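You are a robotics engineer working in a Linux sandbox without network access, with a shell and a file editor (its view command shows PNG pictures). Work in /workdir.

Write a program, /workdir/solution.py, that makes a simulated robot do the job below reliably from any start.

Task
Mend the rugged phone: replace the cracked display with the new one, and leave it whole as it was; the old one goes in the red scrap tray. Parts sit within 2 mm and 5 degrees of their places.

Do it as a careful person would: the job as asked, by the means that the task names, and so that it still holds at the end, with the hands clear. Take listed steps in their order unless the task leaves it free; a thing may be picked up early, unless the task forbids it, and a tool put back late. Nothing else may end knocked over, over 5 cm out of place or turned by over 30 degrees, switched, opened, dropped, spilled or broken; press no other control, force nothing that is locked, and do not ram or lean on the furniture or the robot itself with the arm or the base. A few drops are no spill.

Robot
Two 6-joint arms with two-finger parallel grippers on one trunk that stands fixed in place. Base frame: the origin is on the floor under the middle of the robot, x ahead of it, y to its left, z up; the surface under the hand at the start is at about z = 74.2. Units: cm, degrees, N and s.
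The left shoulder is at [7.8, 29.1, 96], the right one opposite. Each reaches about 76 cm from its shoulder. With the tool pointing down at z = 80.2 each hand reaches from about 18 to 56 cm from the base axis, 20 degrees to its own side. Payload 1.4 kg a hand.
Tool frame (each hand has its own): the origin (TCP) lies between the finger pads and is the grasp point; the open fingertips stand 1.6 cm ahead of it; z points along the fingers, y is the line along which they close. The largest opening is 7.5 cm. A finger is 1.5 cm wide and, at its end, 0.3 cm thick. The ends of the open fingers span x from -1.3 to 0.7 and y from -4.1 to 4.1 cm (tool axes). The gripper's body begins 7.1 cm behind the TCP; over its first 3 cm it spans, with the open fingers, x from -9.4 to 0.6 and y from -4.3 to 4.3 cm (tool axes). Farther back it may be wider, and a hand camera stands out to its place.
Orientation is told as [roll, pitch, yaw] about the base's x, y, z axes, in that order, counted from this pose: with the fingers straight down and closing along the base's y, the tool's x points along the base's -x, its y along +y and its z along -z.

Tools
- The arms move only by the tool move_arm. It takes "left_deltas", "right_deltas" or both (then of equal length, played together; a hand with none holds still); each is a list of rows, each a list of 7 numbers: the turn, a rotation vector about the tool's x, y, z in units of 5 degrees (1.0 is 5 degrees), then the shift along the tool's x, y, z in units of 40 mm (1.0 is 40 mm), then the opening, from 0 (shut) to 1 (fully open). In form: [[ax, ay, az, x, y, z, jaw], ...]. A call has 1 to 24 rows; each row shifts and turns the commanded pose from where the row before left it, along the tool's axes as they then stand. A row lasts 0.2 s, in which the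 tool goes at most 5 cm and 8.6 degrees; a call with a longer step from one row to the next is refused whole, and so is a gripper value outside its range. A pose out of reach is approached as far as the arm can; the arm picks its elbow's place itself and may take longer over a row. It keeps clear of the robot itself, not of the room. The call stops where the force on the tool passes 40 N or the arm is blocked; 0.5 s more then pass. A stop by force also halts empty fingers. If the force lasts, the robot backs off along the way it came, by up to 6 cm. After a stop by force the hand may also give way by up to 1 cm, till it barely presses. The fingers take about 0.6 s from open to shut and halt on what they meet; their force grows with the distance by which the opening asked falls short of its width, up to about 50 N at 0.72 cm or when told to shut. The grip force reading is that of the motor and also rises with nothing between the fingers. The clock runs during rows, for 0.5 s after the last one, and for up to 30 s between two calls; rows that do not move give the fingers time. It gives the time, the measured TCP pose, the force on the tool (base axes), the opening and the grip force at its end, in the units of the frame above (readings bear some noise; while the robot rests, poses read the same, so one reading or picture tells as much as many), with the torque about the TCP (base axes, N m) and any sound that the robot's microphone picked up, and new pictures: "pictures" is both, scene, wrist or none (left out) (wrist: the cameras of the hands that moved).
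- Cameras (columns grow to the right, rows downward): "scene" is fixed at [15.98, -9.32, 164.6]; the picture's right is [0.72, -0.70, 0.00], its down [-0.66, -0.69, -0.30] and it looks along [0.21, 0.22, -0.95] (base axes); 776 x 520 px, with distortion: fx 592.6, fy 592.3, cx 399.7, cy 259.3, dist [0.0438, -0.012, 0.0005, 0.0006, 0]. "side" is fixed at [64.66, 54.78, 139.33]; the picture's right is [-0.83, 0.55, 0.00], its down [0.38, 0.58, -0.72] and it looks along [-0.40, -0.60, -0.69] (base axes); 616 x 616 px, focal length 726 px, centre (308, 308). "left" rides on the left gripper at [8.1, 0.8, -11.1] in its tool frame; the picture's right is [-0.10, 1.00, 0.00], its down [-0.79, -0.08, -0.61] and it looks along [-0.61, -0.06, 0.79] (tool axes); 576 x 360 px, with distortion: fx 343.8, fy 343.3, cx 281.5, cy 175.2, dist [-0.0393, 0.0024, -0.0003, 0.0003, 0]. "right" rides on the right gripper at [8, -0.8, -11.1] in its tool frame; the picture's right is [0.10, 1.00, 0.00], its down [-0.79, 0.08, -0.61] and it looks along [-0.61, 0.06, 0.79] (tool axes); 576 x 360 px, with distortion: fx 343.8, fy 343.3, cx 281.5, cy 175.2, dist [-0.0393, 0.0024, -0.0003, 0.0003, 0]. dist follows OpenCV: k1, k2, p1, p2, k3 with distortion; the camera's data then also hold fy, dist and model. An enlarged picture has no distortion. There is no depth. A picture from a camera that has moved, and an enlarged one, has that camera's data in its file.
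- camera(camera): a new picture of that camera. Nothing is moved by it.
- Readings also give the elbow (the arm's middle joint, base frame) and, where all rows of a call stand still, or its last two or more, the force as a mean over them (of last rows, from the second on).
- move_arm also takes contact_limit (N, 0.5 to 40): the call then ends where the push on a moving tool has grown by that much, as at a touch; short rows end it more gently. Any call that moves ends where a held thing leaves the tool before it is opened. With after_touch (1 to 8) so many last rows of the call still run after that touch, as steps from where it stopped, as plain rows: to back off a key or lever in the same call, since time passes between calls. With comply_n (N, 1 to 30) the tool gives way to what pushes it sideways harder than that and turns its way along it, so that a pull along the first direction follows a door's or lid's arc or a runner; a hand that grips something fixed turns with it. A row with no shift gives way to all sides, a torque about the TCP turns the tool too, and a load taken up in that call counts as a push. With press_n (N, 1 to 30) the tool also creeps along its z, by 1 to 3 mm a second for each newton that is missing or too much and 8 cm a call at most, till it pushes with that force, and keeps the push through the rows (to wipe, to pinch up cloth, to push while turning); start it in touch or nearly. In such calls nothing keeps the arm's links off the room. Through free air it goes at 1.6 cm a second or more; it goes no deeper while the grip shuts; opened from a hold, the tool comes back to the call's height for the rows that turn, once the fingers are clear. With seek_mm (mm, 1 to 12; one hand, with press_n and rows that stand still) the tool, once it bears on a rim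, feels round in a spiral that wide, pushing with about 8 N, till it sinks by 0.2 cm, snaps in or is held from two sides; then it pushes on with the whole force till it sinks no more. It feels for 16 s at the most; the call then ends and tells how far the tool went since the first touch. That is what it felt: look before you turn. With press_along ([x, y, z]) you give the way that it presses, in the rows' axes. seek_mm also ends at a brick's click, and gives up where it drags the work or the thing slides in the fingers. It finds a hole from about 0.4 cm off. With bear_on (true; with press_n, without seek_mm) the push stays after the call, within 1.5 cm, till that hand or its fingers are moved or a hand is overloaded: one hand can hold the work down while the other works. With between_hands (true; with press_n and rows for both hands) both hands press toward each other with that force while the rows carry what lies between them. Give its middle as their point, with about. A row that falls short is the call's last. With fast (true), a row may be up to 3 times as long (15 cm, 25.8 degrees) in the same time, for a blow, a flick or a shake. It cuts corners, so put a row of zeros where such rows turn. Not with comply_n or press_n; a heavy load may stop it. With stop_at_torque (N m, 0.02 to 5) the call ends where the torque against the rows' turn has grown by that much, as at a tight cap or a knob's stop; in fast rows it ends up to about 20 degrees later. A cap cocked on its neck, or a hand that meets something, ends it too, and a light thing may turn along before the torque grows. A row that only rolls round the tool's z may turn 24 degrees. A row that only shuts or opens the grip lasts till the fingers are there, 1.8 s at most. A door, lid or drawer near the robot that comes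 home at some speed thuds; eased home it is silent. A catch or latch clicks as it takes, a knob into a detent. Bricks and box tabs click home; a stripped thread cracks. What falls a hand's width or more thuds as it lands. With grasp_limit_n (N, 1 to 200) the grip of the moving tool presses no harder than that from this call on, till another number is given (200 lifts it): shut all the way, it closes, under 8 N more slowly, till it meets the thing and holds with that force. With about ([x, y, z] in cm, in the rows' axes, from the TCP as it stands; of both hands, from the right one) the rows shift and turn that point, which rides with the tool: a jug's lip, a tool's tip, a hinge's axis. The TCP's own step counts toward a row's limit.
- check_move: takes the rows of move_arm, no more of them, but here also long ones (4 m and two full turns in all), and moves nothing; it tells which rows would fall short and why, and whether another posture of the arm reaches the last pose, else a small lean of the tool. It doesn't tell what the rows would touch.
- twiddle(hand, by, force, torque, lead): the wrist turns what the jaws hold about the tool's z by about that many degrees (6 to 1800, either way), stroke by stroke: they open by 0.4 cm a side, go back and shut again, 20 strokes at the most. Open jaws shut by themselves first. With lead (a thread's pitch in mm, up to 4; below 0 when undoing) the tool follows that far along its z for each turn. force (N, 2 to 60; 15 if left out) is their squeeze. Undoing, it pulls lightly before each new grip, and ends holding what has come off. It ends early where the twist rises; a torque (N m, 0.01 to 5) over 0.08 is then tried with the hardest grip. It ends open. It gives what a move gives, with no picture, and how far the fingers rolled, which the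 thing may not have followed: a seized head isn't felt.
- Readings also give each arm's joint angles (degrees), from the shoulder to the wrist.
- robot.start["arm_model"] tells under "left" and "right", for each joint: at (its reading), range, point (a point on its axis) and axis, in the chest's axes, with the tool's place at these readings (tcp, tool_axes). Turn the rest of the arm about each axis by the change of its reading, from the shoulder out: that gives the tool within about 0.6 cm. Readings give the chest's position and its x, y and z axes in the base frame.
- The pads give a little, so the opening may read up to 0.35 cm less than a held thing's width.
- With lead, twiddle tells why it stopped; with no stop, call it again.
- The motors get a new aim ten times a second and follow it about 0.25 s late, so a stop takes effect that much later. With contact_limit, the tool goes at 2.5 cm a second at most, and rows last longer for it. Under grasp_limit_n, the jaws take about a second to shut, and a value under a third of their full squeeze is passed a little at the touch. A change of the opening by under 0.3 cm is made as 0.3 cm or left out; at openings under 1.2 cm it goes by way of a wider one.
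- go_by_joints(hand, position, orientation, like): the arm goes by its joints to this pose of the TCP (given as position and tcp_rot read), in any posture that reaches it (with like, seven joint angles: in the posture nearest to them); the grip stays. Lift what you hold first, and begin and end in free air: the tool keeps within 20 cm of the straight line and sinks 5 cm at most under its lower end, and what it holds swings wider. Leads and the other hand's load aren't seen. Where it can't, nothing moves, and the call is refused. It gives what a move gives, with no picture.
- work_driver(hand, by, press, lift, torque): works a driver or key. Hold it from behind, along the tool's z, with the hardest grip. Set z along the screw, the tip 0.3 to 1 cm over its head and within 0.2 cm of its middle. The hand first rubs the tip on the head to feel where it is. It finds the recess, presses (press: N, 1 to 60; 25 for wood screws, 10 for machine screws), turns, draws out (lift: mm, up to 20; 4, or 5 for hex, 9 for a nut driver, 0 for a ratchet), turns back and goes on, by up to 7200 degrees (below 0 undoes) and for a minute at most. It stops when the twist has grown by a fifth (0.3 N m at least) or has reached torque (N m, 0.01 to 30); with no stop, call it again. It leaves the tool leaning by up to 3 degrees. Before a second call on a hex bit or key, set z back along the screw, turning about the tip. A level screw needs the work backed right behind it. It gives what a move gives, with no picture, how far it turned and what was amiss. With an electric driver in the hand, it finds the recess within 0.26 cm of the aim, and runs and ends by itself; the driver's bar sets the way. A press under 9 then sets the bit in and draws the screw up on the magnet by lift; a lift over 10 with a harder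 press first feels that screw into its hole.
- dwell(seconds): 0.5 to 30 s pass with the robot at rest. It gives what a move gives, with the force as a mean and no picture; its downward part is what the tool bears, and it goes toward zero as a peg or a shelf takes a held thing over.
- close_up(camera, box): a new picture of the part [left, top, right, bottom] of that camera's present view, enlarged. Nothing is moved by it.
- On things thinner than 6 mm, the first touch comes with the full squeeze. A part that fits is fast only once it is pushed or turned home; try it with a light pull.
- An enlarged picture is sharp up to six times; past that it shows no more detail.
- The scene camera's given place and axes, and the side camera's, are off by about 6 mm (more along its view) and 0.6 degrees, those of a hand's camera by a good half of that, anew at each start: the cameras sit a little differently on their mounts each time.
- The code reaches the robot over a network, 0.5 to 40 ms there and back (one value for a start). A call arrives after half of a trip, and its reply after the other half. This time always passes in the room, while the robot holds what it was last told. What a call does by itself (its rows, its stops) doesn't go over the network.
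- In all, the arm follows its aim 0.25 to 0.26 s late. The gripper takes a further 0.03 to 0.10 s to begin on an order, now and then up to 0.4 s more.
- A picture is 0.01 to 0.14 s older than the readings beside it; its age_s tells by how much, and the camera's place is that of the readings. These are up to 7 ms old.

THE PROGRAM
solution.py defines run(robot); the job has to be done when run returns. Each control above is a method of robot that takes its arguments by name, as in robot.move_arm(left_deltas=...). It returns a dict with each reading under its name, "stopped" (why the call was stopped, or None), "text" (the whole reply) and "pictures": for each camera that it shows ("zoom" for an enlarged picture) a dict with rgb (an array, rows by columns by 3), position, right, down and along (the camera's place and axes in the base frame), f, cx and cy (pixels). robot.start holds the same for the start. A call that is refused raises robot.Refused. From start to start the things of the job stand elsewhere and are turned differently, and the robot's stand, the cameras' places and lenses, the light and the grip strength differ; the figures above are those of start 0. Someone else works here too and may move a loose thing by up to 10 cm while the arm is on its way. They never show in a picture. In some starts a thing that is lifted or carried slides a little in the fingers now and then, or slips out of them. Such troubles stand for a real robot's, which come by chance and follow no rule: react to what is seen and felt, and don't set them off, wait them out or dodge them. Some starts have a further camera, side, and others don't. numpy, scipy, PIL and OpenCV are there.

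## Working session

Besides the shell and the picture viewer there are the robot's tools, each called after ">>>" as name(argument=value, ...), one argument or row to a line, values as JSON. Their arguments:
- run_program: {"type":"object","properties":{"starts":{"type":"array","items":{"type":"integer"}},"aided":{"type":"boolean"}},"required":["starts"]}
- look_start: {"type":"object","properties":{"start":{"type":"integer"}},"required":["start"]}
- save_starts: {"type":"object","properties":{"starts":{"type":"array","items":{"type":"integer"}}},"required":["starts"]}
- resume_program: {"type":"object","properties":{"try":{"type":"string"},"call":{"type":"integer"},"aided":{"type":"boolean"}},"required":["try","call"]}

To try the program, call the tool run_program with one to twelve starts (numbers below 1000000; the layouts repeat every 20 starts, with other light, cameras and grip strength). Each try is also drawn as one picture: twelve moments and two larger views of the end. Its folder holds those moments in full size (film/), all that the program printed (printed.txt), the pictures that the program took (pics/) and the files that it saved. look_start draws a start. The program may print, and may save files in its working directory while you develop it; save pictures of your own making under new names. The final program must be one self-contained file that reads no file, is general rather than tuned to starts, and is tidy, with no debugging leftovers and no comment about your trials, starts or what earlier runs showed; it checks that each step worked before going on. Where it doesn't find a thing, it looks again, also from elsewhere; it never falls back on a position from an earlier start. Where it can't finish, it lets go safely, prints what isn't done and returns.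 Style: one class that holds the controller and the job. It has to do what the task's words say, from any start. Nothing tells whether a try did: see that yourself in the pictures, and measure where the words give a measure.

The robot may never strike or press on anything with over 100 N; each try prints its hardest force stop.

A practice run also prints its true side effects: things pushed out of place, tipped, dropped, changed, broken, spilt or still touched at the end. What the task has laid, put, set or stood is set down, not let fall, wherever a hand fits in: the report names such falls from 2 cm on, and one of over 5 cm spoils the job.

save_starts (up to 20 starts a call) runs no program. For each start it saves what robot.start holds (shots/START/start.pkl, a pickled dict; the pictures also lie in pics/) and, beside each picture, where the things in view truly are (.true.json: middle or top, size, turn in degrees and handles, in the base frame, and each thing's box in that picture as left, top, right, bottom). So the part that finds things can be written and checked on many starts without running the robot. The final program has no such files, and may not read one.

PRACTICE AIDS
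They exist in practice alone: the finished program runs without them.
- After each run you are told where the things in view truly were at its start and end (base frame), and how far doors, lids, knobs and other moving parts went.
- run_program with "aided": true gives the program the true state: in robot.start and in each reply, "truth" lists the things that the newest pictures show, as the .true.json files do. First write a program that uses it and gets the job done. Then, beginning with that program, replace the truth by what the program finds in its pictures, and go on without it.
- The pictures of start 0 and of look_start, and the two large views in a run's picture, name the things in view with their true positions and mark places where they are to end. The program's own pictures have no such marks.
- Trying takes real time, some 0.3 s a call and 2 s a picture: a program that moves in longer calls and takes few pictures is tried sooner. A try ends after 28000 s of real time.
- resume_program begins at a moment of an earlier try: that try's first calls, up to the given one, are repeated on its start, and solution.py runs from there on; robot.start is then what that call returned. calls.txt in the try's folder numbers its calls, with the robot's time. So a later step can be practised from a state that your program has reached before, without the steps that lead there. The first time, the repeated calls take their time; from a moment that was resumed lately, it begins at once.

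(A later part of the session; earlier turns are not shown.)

View /workdir/runs/085_start208/film.png

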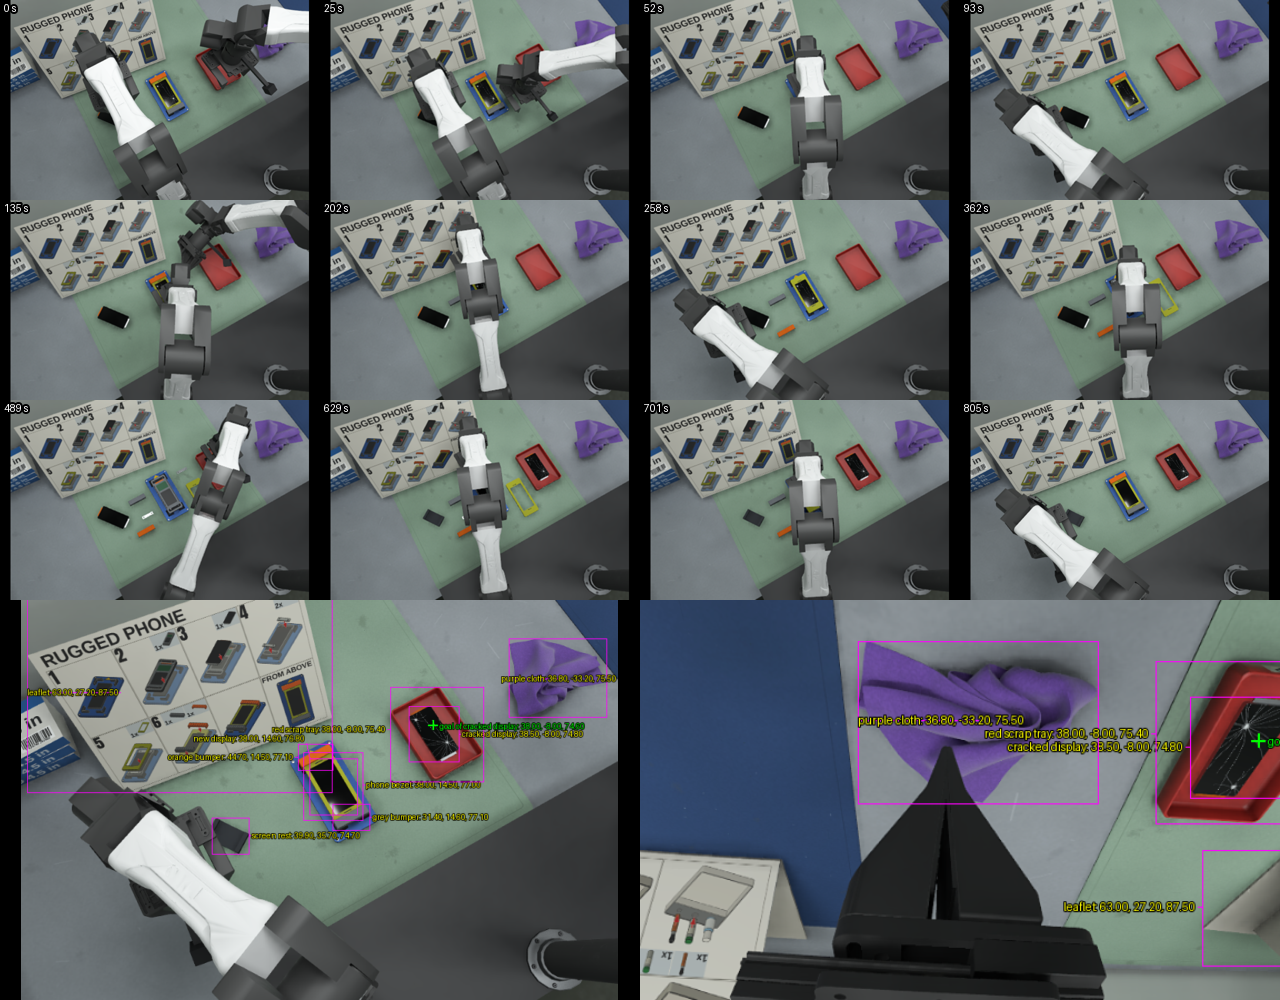

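```bash
cd /workdir; cp solution.py dev/final_085.py; for s in 204 205 206 207 208 210 211 212 213 214 215 216; do echo "== $s"; cat runs/085_start$s/printed.txt; done; ls runs/085_start208/film
```

```text
== 204
The phone is mended.
== 205
Trouble: stopped in row 3 (left hand): the held thing left the tool; the commanded pose is now the measured one.
Trouble: stopped in row 2 (left hand): the held thing left the tool; the commanded pose is now the measured one.
The phone is mended.
== 206
The phone is mended.
== 207
Trouble: stopped in row 3 (right hand): the held thing left the tool; the commanded pose is now the measured one.
The phone is mended.
== 208
Trouble: stopped in row 8 (left hand): the held thing left the tool; the commanded pose is now the measured one.
Trouble: stopped in row 4 (left hand): the held thing left the tool; the commanded pose is now the measured one.
The phone is mended.
== 210
Trouble: a pose was out of reach of the right arm.
The phone is mended.
== 211
Trouble: a pose was out of reach of the right arm.
The phone is mended.
== 212
The phone is mended.
== 213
Trouble: a pose was out of reach of the right arm.
The phone is mended.
== 214
The phone is mended.
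== 215
The phone is mended.
== 216
The phone is mended.
00_0s.png
01_25s.png
02_52s.png
03_93s.png
04_135s.png
05_202s.png
06_258s.png
07_362s.png
08_489s.png
09_629s.png
10_701s.png
11_805s.png
```

```bash
cd /workdir; sed -n 330,800p solution.py
```

```text
def hand_shape(hand, opening, margin):
    return [lump('finger', piece) for piece in hand_pieces(hand, opening, margin)]


def finger_outline(opening):
    """Points along the fingers' outline as the hand camera sees it, and their tangents."""
    lines = [((-1.711, .006, .2), (-.504, .016, 1.618), 8), ((-.504, .016, 1.618), (.6, .016, 1.608), 8),
             ((.62, .14, 1.6), (.62, .22, 1.6), 4), ((.65, .271, 1.55), (.65, .55, 0), 12)]
    points, tangents = [], []
    for side, (a, b, count) in itertools.product((1, -1), lines):
        a, b = (np.add(end, [0, opening / 2, 0]) * [1, side, 1] for end in (a, b))
        points += list(np.linspace(a + .12 * (b - a), b - .12 * (b - a), count))
        tangents += [(a - b) * side] * count
    return np.array(points), np.array(tangents)


# ---------------------------------------------------------------- matching edges in a picture

def make_view(picture):
    """A picture without distortion, with its camera's data."""
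    rgb, f = picture['rgb'], picture['f']
    centre = np.array([picture['cx'], picture['cy']]) - .5
    if 'dist' in picture:
        lens = [np.array([[f, 0, centre[0]], [0, fy, centre[1]], [0, 0, 1]]) for fy in (picture['fy'], f)]
        rgb = cv2.undistort(rgb, lens[0], np.array(picture['dist']), None, lens[1])
    axes = Rotation.from_matrix(np.c_[picture['right'], picture['down'], picture['along']]).as_matrix()
    return dict(rgb=rgb.astype(np.float32), f=f, centre=centre, size=np.array(rgb.shape[1::-1]),
                pose=pose(picture['position'], axes))


def pixels(view, points):
    return points[..., :2] / np.maximum(points[..., 2:], 1e-3) * view['f'] + view['centre']


def read_at(image, uv):
    uv = uv.astype(np.float32)
    return cv2.remap(image, uv[..., 0], uv[..., 1], cv2.INTER_LINEAR, borderMode=cv2.BORDER_REPLICATE)


def placed(scene, name):
    """The pose of a node of a scene in the frame of the scene's root."""
    return placed(scene, scene[name]['on']) @ scene[name]['pose'] if name in scene else np.eye(4)


def cast(view, scene, uv):
    """The depth and the material of what each pixel shows; the mat where it shows nothing else."""
    depth, material = np.full(len(uv), 1e3), np.zeros(len(uv), int)
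    for name in [name for name, node in scene.items() if node.get('shape')]:
        T = placed(scene, name)
        outline = pixels(view, apply(T, np.concatenate([solid['corners'] for solid in scene[name]['shape']])))
        near = np.flatnonzero(((uv > outline.min(0)) & (uv < outline.max(0))).all(1))
        rays = np.c_[(uv[near] - view['centre']) / view['f'], np.ones(len(near))].astype(np.float32)
        for solid in scene[name]['shape'] if len(near) else ():
            normals = solid['normals'] @ T[:3, :3].T
            slope = normals.astype(np.float32) @ rays.T + 1e-9
            reach = (solid['offsets'] + normals @ T[:3, 3]).astype(np.float32)[:, None] / slope
            enter, leave = np.where(slope < 0, reach, -1e3).max(0), np.where(slope > 0, reach, 1e3).min(0)
            hit = (0 < enter) & (enter < leave) & (enter < depth[near] - 1e-3)
            depth[near[hit]], material[near[hit]] = enter[hit], solid['material']
    return depth, material


def project_edges(view, T, points, tangents):
    uv = pixels(view, apply(T, points))
    along = pixels(view, apply(T, points + .01 * tangents)) - uv
    along /= np.linalg.norm(along, axis=1)[:, None] + 1e-9
    return dict(points=points, at=apply(T, points), uv=uv, normal=np.c_[-along[:, 1], along[:, 0]],
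                lengthwise=np.abs(tangents[:, 0]) > np.abs(tangents[:, 1]))


def chosen(samples, keep):
    return {key: value[keep] for key, value in samples.items()}


def visible_edges(view, scene, names, beyond=-5):
    """The points on these things' edges that show as a border between two materials,
    in the picture or so many pixels beyond it."""
    found = []
    for name in names:
        points, tangents = (np.concatenate([solid[key] for solid in scene[name]['shape']])
                            for key in ('points', 'tangents'))
        found.append(dict(project_edges(view, placed(scene, name), points, tangents),
                          name=np.full(len(points), name)))
    S = {key: np.concatenate([part[key] for part in found]) for key in found[0]}
    S = chosen(S, (S['at'][:, 2] > 1) & (S['uv'] > -beyond).all(1) & (S['uv'] < view['size'] + beyond).all(1))
    beside = S['uv'] + np.array([-3.5, -1, 1, 3.5])[:, None, None] * S['normal']
    depth, material = (a.reshape(4, -1) for a in cast(view, scene, beside.reshape(-1, 2)))
    S['a'], S['b'] = material[1], material[2]
    behind = (depth - S['at'][:, 2]) / (.08 + 4 * S['at'][:, 2] / view['f'])
    in_front = (np.abs(behind[1:3]) < 1).any(0) & (behind > -3).all(0)
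    border = (material[0] == S['a']) & (S['a'] != S['b']) & (S['b'] == material[3])
    faint = np.isin(material, (BLACK, GLASS)).all(0) | np.isin(material, (METAL, WORKTOP)).all(0)
    return chosen(S, in_front & border & ~faint & (material != FINGER).all(0))


def by_tint(S):
    """The samples between metal and mat, which differ in tint but not reliably in brightness."""
    return ((np.minimum(S['a'], S['b']) == MAT) & (np.maximum(S['a'], S['b']) == METAL))[:, None, None]


def likeness(S, change):
    """How much each change of tone looks like the border between its sample's two materials."""
    a, b = S['a'][:, None], S['b'][:, None]
    change = np.where(by_tint(S), change * [0, 2, 1], change)
    expected = np.broadcast_to(TONE[b] - TONE[a], change.shape).copy()
    size = np.clip(np.linalg.norm(expected, axis=-1), .25, .6)
    expected[..., 0] = np.clip(change[..., 0], BRIGHTNESS[b, 0] - BRIGHTNESS[a, 1], BRIGHTNESS[b, 1] - BRIGHTNESS[a, 0])
    along = (change * expected).sum(-1) / (np.linalg.norm(expected, axis=-1) + 1e-3)
    cosine = along / (np.linalg.norm(change, axis=-1) + .01)
    return np.sqrt(np.clip(along / size, 0, 1.3)) * np.clip(cosine, 0, 1) ** 3


def find_edges(view, S, reach):
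    """Search across each sample for its border; gives where it is and how good it looks."""
    if not len(S['uv']):
        return S['uv'], np.zeros(0)
    steps = np.arange(-reach - 4, reach + 4.01, .5)
    line = S['uv'][:, None] + steps[:, None] * S['normal'][:, None]
    profile = sum(read_at(view['rgb'], line + k * S['normal'][:, None, ::-1] * [1, -1]) for k in (-1.5, 0, 1.5)) / 3
    tone = tones(profile)
    score = likeness(S, tone[:, 12:-4] - tone[:, 4:-12])
    best = (score * (1 - .35 * (steps[8:-8] / reach) ** 2)).argmax(1)
    rows = np.arange(len(best))
    quality = score[rows, best]
    profile = np.where(by_tint(S), 100 * tone * [0, 1, 0], profile)
    for _ in range(2):
        window = profile[rows[:, None], best[:, None] + np.arange(2, 15)]
        before, after = window[:, :2].mean(1, keepdims=True), window[:, -2:].mean(1, keepdims=True)
        share = ((window - before) * (after - before)).sum(2) / (((after - before) ** 2).sum(2) + 1e-3)
        offset = steps[best + 8] + (.5 - np.clip(share[:, 1:-1], -.2, 1.2)).sum(1) / 2
        best = np.clip(np.round((offset + reach) * 2).astype(int), 0, score.shape[1] - 1)
    return S['uv'] + offset[:, None] * S['normal'], quality


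def find_shifts(view, S, axes, reach, scale=3):
    """The few shifts along the first two of these axes, up to reach, under which the samples match best.
    Lengthwise and crosswise edges count alike, however many there are of each."""
    if not len(S['uv']):
        return []
    small = cv2.resize(view['rgb'], None, fx=1 / scale, fy=1 / scale, interpolation=cv2.INTER_AREA)
    small = cv2.GaussianBlur(tones(small), (0, 0), .7)
    step = max(scale * np.median(S['at'][:, 2]) / view['f'], reach / 30)
    grid = np.arange(-(reach // step), reach // step + 1) * step
    shifts = np.stack(np.meshgrid(grid, grid), -1).reshape(-1, 2) @ axes[:, :2].T
    groups = [np.flatnonzero(S['lengthwise'] == kind) for kind in (False, True)]
    S = chosen(S, np.concatenate([rows[::len(rows) // 80 + 1] for rows in groups]))
    uv = pixels(view, S['at'][:, None] + shifts)
    sides = [read_at(small, (uv + k * S['normal'][:, None] + .5) / scale - .5) for k in (-4, 4)]
    inside = ((uv > 0) & (uv < view['size'])).all(-1)
    score = np.where(inside, likeness(S, sides[1] - sides[0]), .2).mean(0)
    distance = np.linalg.norm(shifts, axis=1)
    score *= 1 - .15 * (distance / reach) ** 2
    best = []
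    for _ in range(3):
        best.append(shifts[score.argmax()])
        score[np.linalg.norm(shifts - best[-1], axis=1) < 4 * step] = 0
    return best


def adjust(view, scene, priors, S, seen, quality, tolerance):
    """Move the scene's free nodes so that the samples fall on the borders seen; gives the misses."""
    def carried_by(name, node):
        return name == node or name in scene and carried_by(scene[name]['on'], node)

    groups = {name: S['name'] == name for name in set(S['name'])}
    for _ in range(5):
        points = np.zeros_like(S['points'])
        for name, rows in groups.items():
            points[rows] = apply(placed(scene, name), S['points'][rows])
        miss = ((pixels(view, points) - seen) * S['normal']).sum(1)
        depth = points[:, 2:]
        slope = np.c_[S['normal'], -(S['normal'] * points[:, :2] / depth).sum(1)] * view['f'] / depth
        columns, drift = [], []
        for node, (start, spread) in priors.items():
            T = placed(scene, node)
            rows = np.isin(S['name'], [name for name in groups if carried_by(name, node)])
            lever = np.radians(np.cross(points - T[:3, 3], slope))
            columns.append(np.c_[slope @ T[:3, :3], lever @ T[:3, :3]] * rows[:, None])
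            drift.append(gap(inv(start) @ scene[node]['pose'], np.eye(4)))
        J = np.hstack(columns)
        firmness = 1 / np.concatenate([spread for _, spread in priors.values()]) ** 2
        weight = (quality > .4) * quality / (1 + (miss / tolerance) ** 2) ** 2 / (1.5 * tolerance) ** 2
        step = -np.linalg.solve(J.T @ (J * weight[:, None]) + np.diag(firmness),
                                J.T @ (weight * miss) + firmness * np.concatenate(drift))
        for node, v in zip(priors, step.reshape(-1, 6)):
            scene[node]['pose'] = scene[node]['pose'] @ twist(v)
    return miss


def track(view, scene, names, spreads, search=0):
    """Fit the nodes named in spreads, each within its six spreads, to the edges of the named things, which
    may be as far off as search. Gives the share of the edges that match, lengthwise and crosswise alike."""
    def restore(poses):
        for node in priors:
            scene[node]['pose'] = poses[node]

    def fit(start, shift, reaches):
        restore(start)
        if shift is not None:
            S = visible_edges(view, scene, names, 40 * search)
            adjust(view, scene, priors, S, pixels(view, S['at'] + shift), np.ones(len(S['uv'])), 8.)
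        for reach in reaches:
            S = visible_edges(view, scene, names)
            seen, quality = find_edges(view, S, reach)
            miss = adjust(view, scene, priors, S, seen, quality, max(1., reach / 3))
        good = (quality > .4) & (np.abs(miss) < 1.3)
        overall = good.sum() / max(len(good), 30)
        shares = [(good[kind].sum() + 6 * overall) / (kind.sum() + 6) for kind in (S['lengthwise'], ~S['lengthwise'])]
        return np.mean(shares), {node: scene[node]['pose'] for node in priors}

    def shifts(poses, reach):
        restore(poses)
        S = visible_edges(view, scene, names, 40 * search)
        planes = [np.eye(3)] * (reach > 2) + [placed(scene, names[0])[:3, :3]]
        return [(poses, shift, (12, 7, 4, 3)) for axes in planes for shift in find_shifts(view, S, axes, reach)]

    def beginnings():
        if search:
            yield from shifts(first, search)
        else:
            yield from ((first, None, reaches) for reaches in ((6, 4, 3), (12, 7, 4, 3)))
        yield from shifts(best[1], max(search, .6))

    priors = {node: (scene[node]['pose'], np.array(spread, float)) for node, spread in spreads.items()}
    first = {node: scene[node]['pose'] for node in priors}
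    best = (0, first)
    for beginning in beginnings():
        best = max(best, fit(*beginning), key=lambda result: result[0])
        if best[0] > .88:
            break
    restore(best[1])
    return best[0]


# ---------------------------------------------------------------- the bench from above

BENCH = 74.2                # the height of the mat
CELL = .2
GRID = np.stack(np.meshgrid(np.arange(12, 68, CELL), np.arange(-44, 62, CELL), indexing='ij'), -1)


def grown(mask, by):
    return cv2.dilate(mask.astype(np.uint8), np.ones((2 * round(by / CELL) + 1,) * 2)) > 0


def overhead(view, scene, height):
    """The tones of a picture on a level plane of the bench, relative to the mat's, and the materials
    that the scene would show there. What is out of the picture counts as hidden by a finger."""
    uv = pixels(view, apply(placed(scene, 'bench'), np.dstack([GRID, np.full(GRID.shape[:2], height)])))
    inside = ((uv > 3) & (uv < view['size'] - 4)).all(-1)
    known = np.full(inside.shape, FINGER)
    known[inside] = cast(view, scene, uv[inside])[1]
    known[grown(known == FINGER, .6)] = FINGER
    rgb = read_at(cv2.GaussianBlur(view['rgb'], (0, 0), .8), uv)
    tint = tones(rgb)[..., 1:]
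    greenish = (known == MAT) & (np.linalg.norm(tint - TONE[MAT, 1:], axis=-1) < .2) & (rgb[..., 1] > 50)
    if greenish.sum() < 1000:
        return tones(rgb), np.full(inside.shape, FINGER)
    mat = greenish & (tint[..., 0] <= np.percentile(tint[greenish, 0], 20))
    for _ in range(3):
        mat = greenish & (np.linalg.norm(tint - np.median(tint[mat], axis=0), axis=-1) < .07)
    return tones(rgb * np.array(MATERIALS['mat'][0]) / np.median(rgb[mat], axis=0)), known


def resemblance(tone, material):
    """How much each tone looks like a material, from 0 to 1."""
    tint = TONE[material, 1:]
    off_tint = np.linalg.norm(tone[..., 1:] - tint, axis=-1) / (.07 + .3 * max(0, np.linalg.norm(tint) - .2))
    off_light = (tone[..., 0] - np.clip(tone[..., 0], *BRIGHTNESS[material])) / .2
    return np.exp(-(off_tint ** 2 + off_light ** 2) / 2)


def from_above(things, radius):
    """The materials that these things show from above, ringed by mat; -1 elsewhere."""
    steps = np.arange(-round(radius / CELL), round(radius / CELL) + 1)
    uv = np.stack(np.meshgrid(steps, -steps, indexing='ij'), -1).reshape(-1, 2)
    scene = dict(things, bench=dict(on='camera', pose=pose([0, 0, 200], np.diag([1., -1, -1]))))
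    depth, material = (a.reshape(len(steps), -1) for a in cast(dict(f=200 / CELL, centre=0), scene, uv))
    away = cv2.distanceTransform((depth >= 1e3).astype(np.uint8), cv2.DIST_L2, 3) * CELL
    return np.where((away == 0) | (away > .5) & (away < 1.5), material, -1).astype(np.float32)


def best_places(template, tone, known):
    """The few places and headings, best first, at which the bench looks like the template
    rather than like what is known to be there, and like what is known all around."""
    expected = np.max([grown(known == m, .2) * resemblance(tone, {MAT: SHADE, GLASS: BLACK}.get(m, m))
                       for m in np.unique(known)] + [(known == WORKTOP) * resemblance(tone, SHADE)], axis=0)
    materials = [m for m in np.unique(template).astype(int) if m >= 0 and (template == m).sum() > 20]
    looks = {m: expected if m == MAT else resemblance(tone, m) * (1 - .8 * expected) for m in materials}
    looks = {m: np.where(known == FINGER, .3, look).astype(np.float32) for m, look in looks.items()}
    weight = {m: np.sqrt((template == m).sum()) for m in materials if m != MAT}
    middle, yaws, scores = (len(template) - 1) / 2, np.arange(-90, 90, 7.5), []
    for yaw in yaws:
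        turned = cv2.warpAffine(template, cv2.getRotationMatrix2D((middle, middle), yaw, 1), template.shape,
                                flags=cv2.INTER_NEAREST, borderValue=-1)
        mean = {m: cv2.filter2D(looks[m], -1, (turned == m) / np.float32((turned == m).sum()),
                                borderType=cv2.BORDER_CONSTANT) for m in materials}
        scores.append(mean[MAT] ** 2 * sum(mean[m] * weight[m] for m in weight) / sum(weight.values()))
    best, score = np.argmax(scores, 0), np.max(scores, 0)
    found = []
    while score.max() > .12 and len(found) < 4:
        cell = np.unravel_index(score.argmax(), score.shape)
        found.append((*GRID[cell], yaws[best[cell]]))
        score[np.linalg.norm(GRID - GRID[cell], axis=-1) < 1 + middle * CELL / 4] = 0
    return found


def hole_pairs(tone, known):
    """The places and headings of the best pairs of dark spots that lie as far apart as a bracket's holes,
    which are all that tells it from the grey worktop."""
    ring = cv2.circle(np.zeros((5, 5), np.uint8), (2, 2), 2, 1)
    darker = (cv2.erode(tone[..., 0], ring) - tone[..., 0]) * grown(known == WORKTOP, 3)
    found = (darker > .05) & (darker == cv2.dilate(darker, np.ones((5, 5)))) & np.isin(known, (MAT, WORKTOP))
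    spots = GRID[found][np.argsort(-darker[found])]
    return [(*(a + b) / 2, np.degrees(np.arctan2(*(a - b)[::-1])) % 180 - 90)
            for i, a in enumerate(spots) for b in spots[:i] if abs(np.linalg.norm(a - b) - 3.18) < .4][:2]


# ---------------------------------------------------------------- the parts and how they are handled

CLOSE_VIEW, LONG_VIEW = [130, 0, 430, 190], [85, 0, 475, 244]       # boxes in a hand camera's picture

# size                  half length, half width and height
# seat                  its pose in the phone
# opening, tips, along  the fingers open so wide and take it with their tips so high, so far from its middle
# pull_at, drag_at      where else along it they may take or touch it
# entry, lead           how high above its seat it first meets the phone, and how far beyond the seat to aim
# play                  the x, y, z and heading within which it sits
# perch                 how far beside its seat it can be rested, and at what height
# view, mark            the box in which the hand camera sees it, and the place along it that shows best
# looks, aloft, seated  its shapes, and which of them it has over and on the phone
# sway, faint           how far off it may lie on the phone, and how small a share of its edges may show there
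# fallen, righting      its shape when it has fallen over, and the leans with which it is then taken and set down
BUMPER = dict(size=(.86, 3.3, 1.35), opening=7.5, tips=.45, along=0, pull_at=(0,), view=CLOSE_VIEW,
              entry=1., play=(.25, .2, .3, 3))
BEZEL = dict(size=(7.2, 3., .7), opening=7.3, tips=.12, along=-4, pull_at=(6, -6), drag_at=-6, view=LONG_VIEW,
             entry=.5, lead=0, play=(.2, .14, .35, 1.2))
BRACKET = dict(size=(.52, 2.2, .4), opening=5.7, tips=.16, view=CLOSE_VIEW, entry=.3, play=(.17, .12, .21, 2.5),
               lead=.04, perch=(.43, .33), aloft=1, sway=(.2, .1, .2, .3, .3, 1),
               looks=[bracket_shape('mat', 'mat'), bracket_shape('metal', 'cell'), bracket_shape('orange', 'cell')])
DISPLAY = dict(size=(5.65, 2.5, .5), opening=6.3, tips=.28, along=-3, view=LONG_VIEW, entry=.12,
               play=(.062, .07, .065, .8), lead=.06, perch=(.4, .13), mark=-4.5, aloft=1, seated=1,
               sway=(.1, .1, .005, .05, .05, 1), faint=.3, seat=pose([-.01, 0, 2.43]),
               looks=[display_shape(), display_shape(4.95), display_shape(5.195)])

# In the order in which they come off.
PARTS = {
    'grey bumper': dict(BUMPER, seat=pose([-6.65, 0, 2.25]), looks=[bumper_shape('grey', -1)],
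                        fallen=fallen_shape('grey', -1), righting=(35, -30)),
    'orange bumper': dict(BUMPER, seat=pose([6.65, 0, 2.25]), looks=[bumper_shape('orange', 1)],
                          fallen=fallen_shape('orange', 1), righting=(-30, 35)),
    'bezel': dict(BEZEL, looks=[bezel_shape()], seat=pose([-.02, 0, 2.41])),
    'near bracket': dict(BRACKET, seat=pose([-6.01, 0, 2.53]), along=-.3, seated=1),
    'far bracket': dict(BRACKET, seat=pose([5.97, 0, 2.53]), along=.25, seated=2),
    'cracked display': dict(DISPLAY, tips=.25, faint=.2),
    'new display': DISPLAY}
BRACKETS = ('far bracket', 'near bracket')
SNAP_FITS = ('bezel', 'orange bumper', 'grey bumper')
THINGS = dict(PARTS, fixture=dict(looks=[fixture_shape()], size=(9.2, 4.55, 1.8)),
              body=dict(looks=[body_shape()], size=(7.2, 2.85, 2.9)),
              tray=dict(looks=[tray_shape()], size=(8, 5.5, 2.4)),
              rest=dict(looks=[rest_shape()], size=(3.4, 2, 1.1)),
              worktop=dict(looks=[worktop_shape()], size=(0, 0, 0)),
              reserve=dict(looks=[[]], size=(7.6, 5, .01)))      # mat that is kept free for the bezel

HOME = dict(left=pose([27, 42, 94], DOWN), right=pose([27, -36, 94], DOWN))
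EASY_REACH = (45, 18)               # where a stray part is drawn toward
NO_BIAS = (np.zeros(3), np.eye(3))
SNAP_FORCE, WEIGHT = 7., 2.         # the pull that a snap fit withstands, and the phone's weight
MOST_GIVE, MOST_PUSH = 7.65, 13.    # how far a pushing arm's aim may lie from its tool; what the glass bears
HOLD_CHOICES = [(-3.5, 3.5), (.3, 1.1), (10, 120), (25, 70)]        # the holding hand's x and y, bearing and tilt

# In the phone's frame: the bench, and the leaflet that leans back behind the phone.
SURROUNDINGS = [corners(span(40), span(60), (-1, 0)),
                np.r_[corners((11, 40), span(60), [0]), corners((19, 40), span(60), [26])]]
ROBOT_BASE = [corners((0, 17), span(45), (76, 86.5))]

# Tolerances of a pose: x, y, z and the turns about them.
FINE, ROUGH, STILL = np.array([.05, .05, .2, .7, .7, .4]), np.array([.12, .12, .2, 1, 1, 1]), np.full(6, 1e-4)


def grasp_pose(name, lean, along=None):
    """The tool's pose in a part's frame, leaning forward by lean, with the fingers at its two sides."""
    axes = turn(y=-lean) @ DOWN
    tip = np.array([.05 + .01 * lean, 0, 1.6])
    height = PARTS[name]['tips'] + ((np.array([-.5, .62]) - tip[0]) * np.sin(np.radians(lean))).max()
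    return pose([PARTS[name]['along'] if along is None else along, 0, height] - axes @ tip, axes)


def mark_of(name):
    """The place on a part that the hand camera tells best."""
    return pose([PARTS[name].get('mark', 0), 0, 0])


def holding_way(body, x, y, bearing, tilt, spin):
    """The poses by which the shut right hand comes in from aside and touches the glass at x, y."""
    touch = body @ pose([x, y, 2.95], turn(z=bearing) @ turn(y=-tilt) @ turn(z=spin) @ DOWN) @ rise(-1.6)
    return [rise(2.2) @ touch @ rise(-9), rise(2.2) @ touch, touch]


def downward(T):
    """The way in which a slanted hand pushes on the phone: down, and a little along its fingers."""
    return np.r_[.2 * T[:2, 2] / np.linalg.norm(T[:2, 2]), -1]


def holding_force(pull_at, hold_at):
    """The push that keeps the phone from tipping about its other end when a snap fit is pulled off."""
    end = THINGS['body']['size'][0]
    return (SNAP_FORCE * (end + abs(pull_at)) - WEIGHT * end) / (end + hold_at * np.sign(pull_at))


def width_of(name):
    return 2 * PARTS[name]['size'][1]


def pieces_of(name):
    return [solid['corners'] for solid in THINGS[name]['looks'][0]]


def box_of(name):
    length, width, height = THINGS[name]['size']
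    return [corners(span(length), span(width), (0, height))]


def underside(pieces, step=.6):
    """Points all over the lower faces of these upright pieces."""
    def spaced(values):
        return np.linspace(values.min(), values.max(), int(np.ptp(values) / step) + 2)

    return np.concatenate([corners(spaced(piece[:, 0]), spaced(piece[:, 1]), [piece[:, 2].min()]) for piece in pieces])


class Mender:
    """The controller of both arms, what is known of the bench, and the job. Whatever goes wrong
    raises a RuntimeError, after which the hands are brought to safety and the step is tried again."""

    def __init__(self, robot):
        self.robot = robot
        self.reply = robot.start
        self.arm = {hand: arm_model(robot.start, hand) for hand in HOME}
        self.aim = {hand: self.reading(hand) for hand in HOME}
        self.jaw = {hand: 1. for hand in HOME}
        self.friction = {hand: np.array(FRICTION) for hand in HOME}         # learned from each small move
        self.play = {hand: np.zeros(6) for hand in HOME}                    # how far the links trail their motors
        self.bias = {hand: NO_BIAS for hand in HOME}                        # true against read pose
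        self.in_camera = {}                                                 # each tool, seen from its camera
        self.things = {}                                                    # name: what it is on, pose, shape
        self.free = np.zeros(GRID.shape[:2], bool)                          # where bare mat was seen
        self.spot = {}                                                      # where each part last lay on the bench
        self.snapped = set(SNAP_FITS)
        self.astray = set()                                                 # parts that fell or were moved
        self.way_out = []                                                   # of the hand that holds the phone down
        self.part = None                                                    # the one that is being worked on
        self.felt = False                                                   # whether the held part's height was felt
        self.attempt = 0                                                    # troubles so far in this step
        self.misfits = 0                                                    # times that this part did not sit

    # ------------------------------------------------------------ readings and what is where

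    def reading(self, hand):
        return pose(self.reply[hand + '_position'], turn(*self.reply[hand + '_tcp_rot']) @ DOWN)

    def opening(self, hand):
        return self.reply[hand + '_gripper_width']

    def joints(self, hand):
        """The joint readings, refined by the finer reading of the tool's place."""
        q = np.array(self.reply[hand + '_joint angles'])[JOINTS]
        weight = np.array([6., 6, 6, 1, 1, 1])
        rows = np.r_[jacobian(self.arm[hand], q) * weight[:, None], np.eye(6)]
        error = np.r_[gap(self.reading(hand), forward(self.arm[hand], q)) * weight, np.zeros(6)]
```

```bash
cd /workdir; sed -n 800,1220p solution.py
```

```text
        error = np.r_[gap(self.reading(hand), forward(self.arm[hand], q)) * weight, np.zeros(6)]
        return q + np.linalg.lstsq(rows, error, rcond=None)[0]

    def reckoned(self, hand):
        """The tool's pose by the readings, less the play in the gears."""
        return stepped(self.reading(hand), -jacobian(self.arm[hand], self.joints(hand)) @ self.play[hand])

    def tool(self, hand):
        """Where the tool truly is."""
        shift, twist_axes = self.bias[hand]
        return pose(shift) @ self.reckoned(hand) @ pose(axes=twist_axes)

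    def as_read(self, hand, T):
        """What the readings will say when the tool truly is at T."""
        shift, twist_axes = self.bias[hand]
        return pose(-shift) @ T @ pose(axes=twist_axes.T)

    def where(self, name):
        if name in self.things:
            return self.where(self.things[name]['on']) @ self.things[name]['pose']
        return np.eye(4) if name == 'bench' else self.tool(name)

    def put(self, name, on, T):
        """Note that a thing now is at T, on the bench, on another thing or in a hand."""
        shape = THINGS[name]['looks'][THINGS[name].get('seated', 0) if on == 'body' else 0]
        self.things[name] = dict(on=on, pose=inv(self.where(on)) @ T, shape=shape)

    def on(self, base):
        return [name for name, thing in self.things.items() if thing['on'] == base]

    def has_fallen(self, name):
        return self.things[name]['shape'] is THINGS[name].get('fallen')

    def seat(self, name):
        return self.where('body') @ PARTS[name]['seat']

    def off_seat(self, name):
        return gap(inv(self.seat(name) @ mark_of(name)) @ self.where(name) @ mark_of(name), np.eye(4))

    def ground(self, points, margin, pieces=box_of, but=None):
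        """The height of whatever lies under each point, or within the margin of it."""
        top = np.full(points.shape[:-1], BENCH)
        for name in set(self.things) - {but, *self.on('left'), *self.on('right')}:
            T = self.where(name)
            level = inv(flat(*T[:2, 3], 0, heading(T)))
            plan = apply(level, points)[..., :2]
            for piece in pieces(name):
                piece = apply(level @ T, piece)
                inside = ((plan > piece[:, :2].min(0) - margin) & (plan < piece[:, :2].max(0) + margin)).all(-1)
                top[inside] = np.maximum(top[inside], piece[:, 2].max())
        return top

    def lowered(self, name, T):
        """The pose T, raised or lowered until the part just touches what lies under it."""
        points = apply(T, underside(pieces_of(name), .25))
        return rise((self.ground(points, -.1, pieces_of, name) - points[:, 2]).max()) @ T

    def resting(self, name):
        """The ways in which a stray part might lie where it is: as low as it can, level, or leaning to a side."""
        T = level = flat(*self.where(name)[:3, 3], heading(self.where(name)))
        points = underside(pieces_of(name), .25)
        if self.ground(apply(level, points), 1.5, but=name).max() == BENCH:
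            return [self.lowered(name, level)]
        for _ in range(4):
            at = apply(T, points)
            plan = np.c_[apply(inv(level), at)[:, :2], np.ones(len(at))]
            least = self.ground(at, -.1, pieces_of, name) - points[:, 2]
            lowest = linprog([0, 0, 1], -plan, -least, bounds=[span(1), span(1), span(1e3)])
            pitch, roll, _ = np.degrees(np.arctan(lowest.x))
            T = level @ pose(axes=turn(roll, -pitch))
        return [self.lowered(name, T) for T in [T] + [level @ pose(axes=turn(roll)) for roll in (0, -28, 28)]]

    # ------------------------------------------------------------ moving

    def rows(self, hand, way):
        rows = []
        for before, T in zip([self.aim[hand]] + way, way):
            v, axes = gap(T, before), before[:3, :3]
            rows.append([*map(float, axes.T @ v[3:] / 5), *map(float, axes.T @ v[:3] / 4), self.jaw[hand]])
        return rows

    def command(self, hand, goals, **options):
        """Send the arm's aim along these poses."""
        way = [T for before, goal in zip([self.aim[hand]] + goals, goals) for T in between(before, goal, 4.8, 8.3)]
        for first in range(0, len(way), 24):
            stretch = way[first:first + 24]
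            self.heed(hand, stretch[-1], self.robot.move_arm(**{hand + '_deltas': self.rows(hand, stretch)}, **options))
            self.verify(hand)

    def heed(self, hand, aim, reply):
        """Take in what a move gave."""
        before = self.joints(hand)
        self.aim[hand], self.reply = aim, reply
        self.play[hand] = np.clip(self.play[hand] + self.joints(hand) - before, -BACKLASH, BACKLASH)
        for sound in re.findall('pop|snap', reply['text'].partition('heard:')[2]):
            self.hear(sound)

    def hear(self, sound):
        """The part that is being worked on is the first to pop off and the last to snap in:
        the others may spring loose with it, and the bezel then takes again under it."""
        others = [name for name in SNAP_FITS if name in self.on('body') and name != self.part]
        if sound == 'pop':
            self.snapped -= set([name for name in [self.part] + others if name in self.snapped][:1])
        elif 'bezel' in others and 'bezel' not in self.snapped:
            self.snapped.add('bezel')
        elif self.part in SNAP_FITS:
            self.snapped.add(self.part)

    def verify(self, hand):
        if self.reply['stopped'] or 'out of reach' in self.reply['text']:
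            trouble = self.reply['stopped'] or f'a pose was out of reach of the {hand} arm'
            for each in HOME:
                self.aim[each] = self.reading(each)
                self.set_aim(each, self.aim[each])
            raise RuntimeError(trouble)
        for name in self.on(hand):
            if self.opening(hand) < width_of(name) - .5:
                raise RuntimeError(f'the {name} slipped out of the fingers')

    def set_aim(self, hand, T):
        """Set the aim outright: rows only add to it, so that it drifts, and a stop leaves it unknown."""
        angles = Rotation.from_matrix(T[:3, :3] @ DOWN).as_euler('xyz', degrees=True)
        try:
            reply = self.robot.go_by_joints(hand=hand, position=T[:3, 3].tolist(), orientation=angles.tolist(),
                                            like=self.reply[hand + '_joint angles'])
        except self.robot.Refused:
            rows = self.rows(hand, between(self.aim[hand], T, 4.8, 8.3) + [T])
            reply = self.robot.move_arm(**{hand + '_deltas': rows})
        self.heed(hand, T, reply)

    def leading(self, hand, q, direction):
        """The aim that makes the joints come to q in these directions, or rest there.
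        The shoulder's friction grows with the arm's reach."""
        arm = self.arm[hand]
        reach = np.linalg.norm(forward(arm, q)[:2, 3] - arm['point'][0, :2])
        up, down = self.friction[hand] * [1, (reach + 20) / 56, 1, 1, 1, 1]
        return forward(arm, q + np.where(direction > 0, up, np.where(direction < 0, -down, (up - down) / 2)))

    def glide(self, hand, *goals, step=2.):
        """Move in straight lines through these true poses."""
        arm, q = self.arm[hand], self.joints(hand)
        T, way, least_bend = forward(arm, q), [], min(20, q[2] - 3)
        for goal in goals:
            for T in between(T, self.as_read(hand, goal), step, min(3 * step, 7.5)):
                before, q = q, inverse(arm, T, q)
                if q is None or q[2] < least_bend:
                    raise RuntimeError(f'the {hand} arm cannot reach that far')
                way.append(self.leading(hand, q, (q - before) * (np.abs(q - before) > .03)))
        self.command(hand, way + way[-1:])

    def lift(self, hand, height, step=.6):
        self.glide(hand, rise(height) @ self.tool(hand), step=step)

    def travel(self, hand, goal):
        """Go to a true pose by a low way on which the fingers and their load clear everything."""
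        points, step, room = np.concatenate(hand_pieces(hand, self.opening(hand))[:4]), 3., 1.8
        for name in self.on(hand):
            points, step, room = np.r_[points, apply(self.things[name]['pose'], underside(box_of(name)))], 1.5, 1.
        start = self.tool(hand)
        way = [start] + between(start, goal, step, 2 * step)
        swept = np.array([apply(T, points) for T in way])
        heights = np.array([T[2, 3] for T in way])
        needed = heights + (self.ground(swept, step / 2 + .6) + room - swept[..., 2]).max(1)
        way = [rise(max(0, up)) @ T for up, T in zip(maximum_filter1d(needed, 3) - heights, way)]
        if way[0][2, 3] > start[2, 3] + .3:
            self.glide(hand, way[0], step=1.)
        self.glide(hand, *way[1:], step=1.2 * step)
        if way[-1][2, 3] > goal[2, 3] + .3:
            self.glide(hand, goal, step=1.)
        self.set_aim(hand, self.aim[hand])

    def go_home(self, hand):
        if hand == 'right':
            self.bias[hand] = NO_BIAS
        if np.linalg.norm(gap(HOME[hand], self.tool(hand))[:3]) > 5:
            self.travel(hand, HOME[hand])

    def slant(self, hand):
        """How the tool moves when the shoulder alone lifts it by 1 cm."""
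        column = jacobian(self.arm[hand], self.joints(hand))[:, 1]
        return column / column[2]

    def gauge(self, hand, tolerance):
        """The matrix that weighs a pose's error by these six tolerances. What is off sideways
        counts as it would be once the shoulder had put the height right."""
        matrix = np.eye(6)
        matrix[:, 2] = -self.slant(hand)
        matrix[2, 2] = 1
        return matrix / np.array(tolerance)[:, None]

    def within(self, hand, goal, tolerance):
        return np.abs(self.gauge(hand, tolerance) @ gap(goal, self.tool(hand))).max() < 1

    def nudge(self, hand, goal, tolerance):
        """One small move toward a true pose, by those joints that do more good than their jitter does harm."""
        q, gauge = self.joints(hand), self.gauge(hand, tolerance)
        J = jacobian(self.arm[hand], q)
        effect, error = gauge @ J, gauge @ gap(goal, self.tool(hand))
        jitter = np.c_[np.linalg.solve(J, .04 * np.eye(6)), .09 * np.eye(6)]
        options = []
        for moved in list(itertools.product((False, True), repeat=6))[1:]:
            change, moved = np.zeros(6), np.array(moved)
            change[moved] = np.linalg.lstsq(effect[:, moved], error, rcond=None)[0]
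            cost = ((error - effect @ change) ** 2).sum() + ((effect[:, moved] @ jitter[moved]) ** 2).sum()
            options.append((cost, change))
        change = min(options, key=lambda option: option[0])[1]
        change = .85 * change + (BACKLASH * np.sign(change) - self.play[hand]) * (change != 0)
        self.set_aim(hand, self.leading(hand, q + change, change))
        self.verify(hand)
        made = (self.joints(hand) - q) * np.sign(change)
        short = np.where(made < .4 * np.abs(change), .3, np.clip(np.abs(change) - made, -.4, .3))
        known = self.friction[hand]
        known[(change < 0).astype(int), range(6)] += .2 * short * (change != 0)
        known[:] = np.clip(known, np.multiply(FRICTION, .6), np.multiply(FRICTION, 1.6))

    def settle(self, hand, goal, tolerance, tries=12):
        """Nudge the tool until it is within these six tolerances of a true pose."""
        for _ in range(tries):
            if self.within(hand, goal, tolerance):
                return
            self.nudge(hand, goal, tolerance)

    def lower(self, hand, height):
        """Sink to this height by the shoulder alone, so that the jitter of the other joints plays no part."""
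        q = self.joints(hand)
        change = np.zeros(6)
        change[1] = (height - self.tool(hand)[2, 3]) / jacobian(self.arm[hand], q)[2, 1]
        count = int(abs(change[1]) / .3) + 1
        self.command(hand, [self.leading(hand, q + change * (i + 1) / count, change) for i in range(count)])

    def relax(self, hand):
        self.command(hand, [self.leading(hand, self.joints(hand), np.zeros(6))])

    def grip(self, hand, opening, force=25):
        if force > 25 or abs(opening / 7.5 - self.jaw[hand]) > .01:
            self.jaw[hand] = opening / 7.5
            self.command(hand, [self.aim[hand]] * 3, grasp_limit_n=force)

    # ------------------------------------------------------------ planning

    def posture(self, hand, T):
        return posture(self.arm[hand], self.as_read(hand, T))

    def bend(self, hand, T):
        """The elbow's bend with the tool at T; 0 if that is out of reach, if the robot's base would be
        in the way of the hand camera or of its view, or if the hand would come near the leaflet."""
        (x, _, z), q = apply(T, [8.1, 0, -11.1]) - self.bias[hand][0], self.posture(hand, T)
        body = apply(T, corners([-9.4], span(4.3), [-7.1])) - self.where('fixture')[:3, 3]
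        ahead = (body[:, 0] - .36 * body[:, 2]).max()
        return 0 if q is None or x < 20.5 and z < 86.5 or x < 17.8 and z < 95 or ahead > 12.5 else q[2]

    def can_go(self, **ways):
        """Whether the arms can follow these aims."""
        rows = {hand + '_deltas': self.rows(hand, way) for hand, way in ways.items()}
        return 'would fall short' not in self.robot.check_move(**rows)['text']

    def can_reach(self, hand, T):
        """Whether the tool can come down on this true pose, with a little to spare."""
        return self.can_go(**{hand: [self.as_read(hand, pose(shift) @ T) for shift in ([0, 0, 4], [-.3, 0, -.7])]})

    def finger_room(self, name, T):
        """How far the ends of the fingers at T stay above whatever lies beside a part."""
        ends = [hand_pieces('left', opening)[:2] for opening in (width_of(name) + .6, width_of(name) + .1)]
        points = apply(T, np.reshape(ends, (-1, 3)))
        return (points[:, 2] - self.ground(points, 0, pieces_of, name)).min()

    def grasps(self, hand, name, *places, along=None):
        """Grasps with their merits: leaning little, but with the elbow well bent at all these places of the part."""
        pitch = -np.degrees(np.arcsin(places[0][2, 0]))
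        options = []
        for lean in range(-25, 31, 5):
            grasp = grasp_pose(name, lean + pitch, along)
            bend = min(self.bend(hand, T @ grasp) for T in places)
            options.append((grasp, max(min(bend, 58) - max(.3 * lean, -lean), 0)))
        return options

    def best_grasp(self, hand, name, *places, along=None):
        return max(self.grasps(hand, name, *places, along=along), key=lambda option: option[1])

    def rooms(self, name, near, margin):
        """Poses on the mat with bare mat around them for a part and the fingers. The nearest come first,
        unless they lie beside the phone or on the displays' ways, where a part that slips would fall on them.
        Then come turned poses, in which the hand fits in nearer the robot, and last where the part lay before."""
        def share_of(mask):
            return cv2.filter2D(mask.astype(float), -1, footprint / footprint.sum())[::3, ::3]

        half = np.array([max(PARTS[name]['size'][0], 1.6), PARTS[name]['opening'] / 2 + .4]) + margin
        phone, points = self.where('fixture'), np.dstack([GRID, np.full(GRID.shape[:2], BENCH)])
        bare = self.free & (self.ground(points, .6) == BENCH) & (GRID[..., 0] < phone[0, 3] + 10)
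        ways, rooms = np.zeros(bare.shape, bool), []
        for end, share in itertools.product(('tray', 'rest'), np.linspace(0, 1, 12)):
            middle = phone[:2, 3] + share * (self.where(end)[:2, 3] - phone[:2, 3])
            ways |= (np.abs(GRID - middle) < ([7, 6] if share else [9, 9.5])).all(-1)
        for yaw in (heading(phone), -60):
            axes = turn(z=yaw)
            footprint = (np.abs((GRID[:101, :101] - GRID[50, 50]) @ axes[:2, :2]) < half).all(-1)
            fits = share_of(bare & (self.ground(points + 1.5 * margin * axes[:, 0], .6) < BENCH + 1.5)) > .9999
            places, crowding = points[::3, ::3][fits], share_of(ways)[fits]
            order = np.argsort(np.linalg.norm(places[:, :2] - near, axis=1) + 30 * np.sqrt(np.abs(crowding)))
            rooms += [flat(*place, yaw) for place in places[order]]
        return rooms + [self.spot[name]] if name in self.spot else rooms

    def find_room(self, hand, name, near, usable):
        """The nearest usable room, a tight one if need be; looks over more of the mat while there is none."""
        for _ in itertools.chain([None], self.vantages(hand, near)):
            for T in self.rooms(name, near, 1) + self.rooms(name, near, .4):
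                if usable(T):
                    return T
        raise RuntimeError('there is no room on the mat')

    def strength(self, q):
        """The hardest push on the phone that the soft right arm can give in this posture."""
        T = forward(self.arm['right'], q)
        give = np.linalg.norm(gap(pushing(self.arm['right'], q, 10 * downward(T)), T)[:3])
        return min(MOST_PUSH, 10 * MOST_GIVE / give)

    def plan_pull(self, name):
        """A grasp on a snap fit and a way in for the holding hand, with room between the hands and force to spare."""
        def merit(choice, along):
            grasp, way = grasp_pose(name, choice[0], along), holding_way(body, *choice[1:])
            holder, worker = [extents(T, shut) for T in way], extents(part @ grasp, gripping)
            room = min(clearance(holder[2][6:], others) - .3, clearance(holder[2], pulled) + .8,
                       clearance(holder[0], base) - 2.2)
            apart = min(clearance(extent, worker) - spare for extent, spare in zip(holder, (1.2, 0, 0)))
            value = min(apart, 2.2) + min(apart - 1, 0) + min(room, 1.5) + 2 * min(room - .7, 0)
            if min(apart, room, clearance(holder[2], seated) - .3) < 0:
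                return value - 20
            q, bend = self.posture('right', way[2]), min(self.bend('left', T @ grasp) for T in places)
            if q is None or not bend:
                return value - 10
            leeway = min(q[2] - 38, np.abs(q[:, None] - self.arm['right']['range']).min(), 18)
            spare = self.strength(q) - holding_force(PARTS[name]['seat'][0, 3] + along, choice[1])
            return value + (.35 + .1 * self.attempt) * min(spare, 1.5) + .08 * leeway + .05 * min(bend, 52)

        def most_lean(along):
            grasps = ((lean, part @ grasp_pose(name, lean, along)) for lean in range(31, 0, -2))
            return next((lean for lean, T in grasps
                         if self.bend('left', T) and self.can_reach('left', pose([-.4 * self.attempt, 0, 0]) @ T)), 0)

        body, part = self.where('body'), self.where(name)
        leans = {along: most_lean(along) for along in PARTS[name]['pull_at']}
        places = [part] + [self.where(each) for each in ['reserve'] if name == 'bezel' and each in self.things]
        shut, gripping = hand_pieces('right', 0), hand_pieces('left', width_of(name))
        seated, pulled = (extents(part, [np.r_[piece, piece + [0, 0, up]] for piece in pieces_of(name)])
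                          for up in (0, .7))
        others = np.concatenate([extents(body, SURROUNDINGS)]
                                + [extents(self.where(each), box_of(each)) for each in self.things])
        base, plans, rng = extents(np.eye(4), ROBOT_BASE), [], np.random.default_rng(self.attempt)
        for enough in (6.5, 5.5, 3):
            for along, spin in itertools.product(filter(leans.get, leans), ((-115, -45), (45, 115))):
                bounds = [(0, leans[along]), *HOLD_CHOICES, spin]
                result = differential_evolution(lambda choice: -merit(choice, along), bounds,
                                                maxiter=28, popsize=7, polish=False, seed=rng)
                grasp, way = grasp_pose(name, result.x[0], along), holding_way(body, *result.x[1:])
                if self.can_go(left=[self.as_read('left', part @ grasp)] * 4, right=[self.aim['right']] + way):
                    plans.append((-result.fun, grasp, way))
            if plans and max(plan[0] for plan in plans) > enough:
                return max(plans, key=lambda plan: plan[0])[1:]
        raise RuntimeError(f'there is no way to hold the phone down beside the {name}')

    # ------------------------------------------------------------ looking

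    def picture(self, camera, box=None):
        if box:
            view = make_view(self.robot.close_up(camera=camera, box=box)['pictures']['zoom'])
        else:
            view = make_view(self.robot.camera(camera=camera)['pictures'][camera])
        if camera in HOME:
            self.in_camera.setdefault(camera, inv(view['pose']) @ self.reading(camera))
        return dict(view, camera=camera)

    def scene(self, view):
        """All known things as a scene whose root is a picture's camera."""
        scene, camera = {name: dict(thing) for name, thing in self.things.items()}, view['camera']
        for hand in HOME:
            scene[hand] = dict(on='bench', pose=self.tool(hand), shape=hand_shape(hand, self.opening(hand), .6))
        if camera not in HOME:
            return dict(scene, bench=dict(on='camera', pose=inv(view['pose'])))
        shape = hand_shape(camera, self.opening(camera), .15)
        scene[camera] = dict(on='camera', pose=self.in_camera[camera], shape=shape)
        return dict(scene, slack=dict(on=camera, pose=np.eye(4)), bench=dict(on='slack', pose=inv(self.tool(camera))))

    def match(self, view, names, spreads, search=0, least=.6):
        """Track these things in a picture; if enough of their edges match, keep the result and give their share."""
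        scene, hand = self.scene(view), view['camera']
        for name in {*self.on(hand), *self.astray} - set(names):
            scene[name]['shape'] = [dict(solid, material=FINGER) for solid in scene[name]['shape']]
        share = track(view, scene, names, spreads, search)
        if share < least or names[0] in self.astray and len(visible_edges(view, scene, names)['uv']) < 34:
            return 0
        if 'slack' in spreads:
            truly, read = inv(scene['slack']['pose'] @ scene['bench']['pose']), self.reckoned(hand)
            self.bias[hand] = (truly[:3, 3] - read[:3, 3], read[:3, :3].T @ truly[:3, :3])
        for name in set(spreads) & set(self.things):
            self.things[name]['pose'] = scene[name]['pose']
        return share

    def locate(self, view, names, spread, search=0, least=.6):
        """Match a thing, with what it carries, in any of its looks; a stray part also in any way that it may lie.
        A bumper counts as fallen only if it matches far better so."""
        name = names[0]
        thing, results = self.things[name], []
        looks = [thing['shape']] + [shape for shape in THINGS[name]['looks'] if shape is not thing['shape']]
        fallen = search > 1 and thing['on'] == 'bench' and THINGS[name].get('fallen')
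        starts = [thing['pose']]
        if search and name in self.astray:
            starts += [T for T in self.resting(name) if not np.allclose(T, starts[0], atol=.01)]
        for start, shape in itertools.product(starts, THINGS[name]['looks'] + [fallen] if fallen else looks):
            self.things[name] = dict(thing, pose=start, shape=shape)
            share = self.match(view, names, {name: spread}, search, .8 if shape is fallen else least)
            results.append((share - .15 * (shape is fallen), self.things[name]))
            if results[-1][0] > (.85 if fallen or name in self.astray else 0):
                break
        share, self.things[name] = max(results, key=lambda result: result[0])
        return share

    def match_phone(self, view, search=0, loose=None):
        """Correct a hand's bias by the phone; the left hand also follows the body's play in the fixture."""
        spreads = dict(slack=np.array([1, 1, 1, 3, 3, 3]) * (.22 + .7 * search ** .5))
        if view['camera'] == 'left':
            spreads['body'] = [.02, .02, 1e-3, 1e-2, 1e-2, .15]
```

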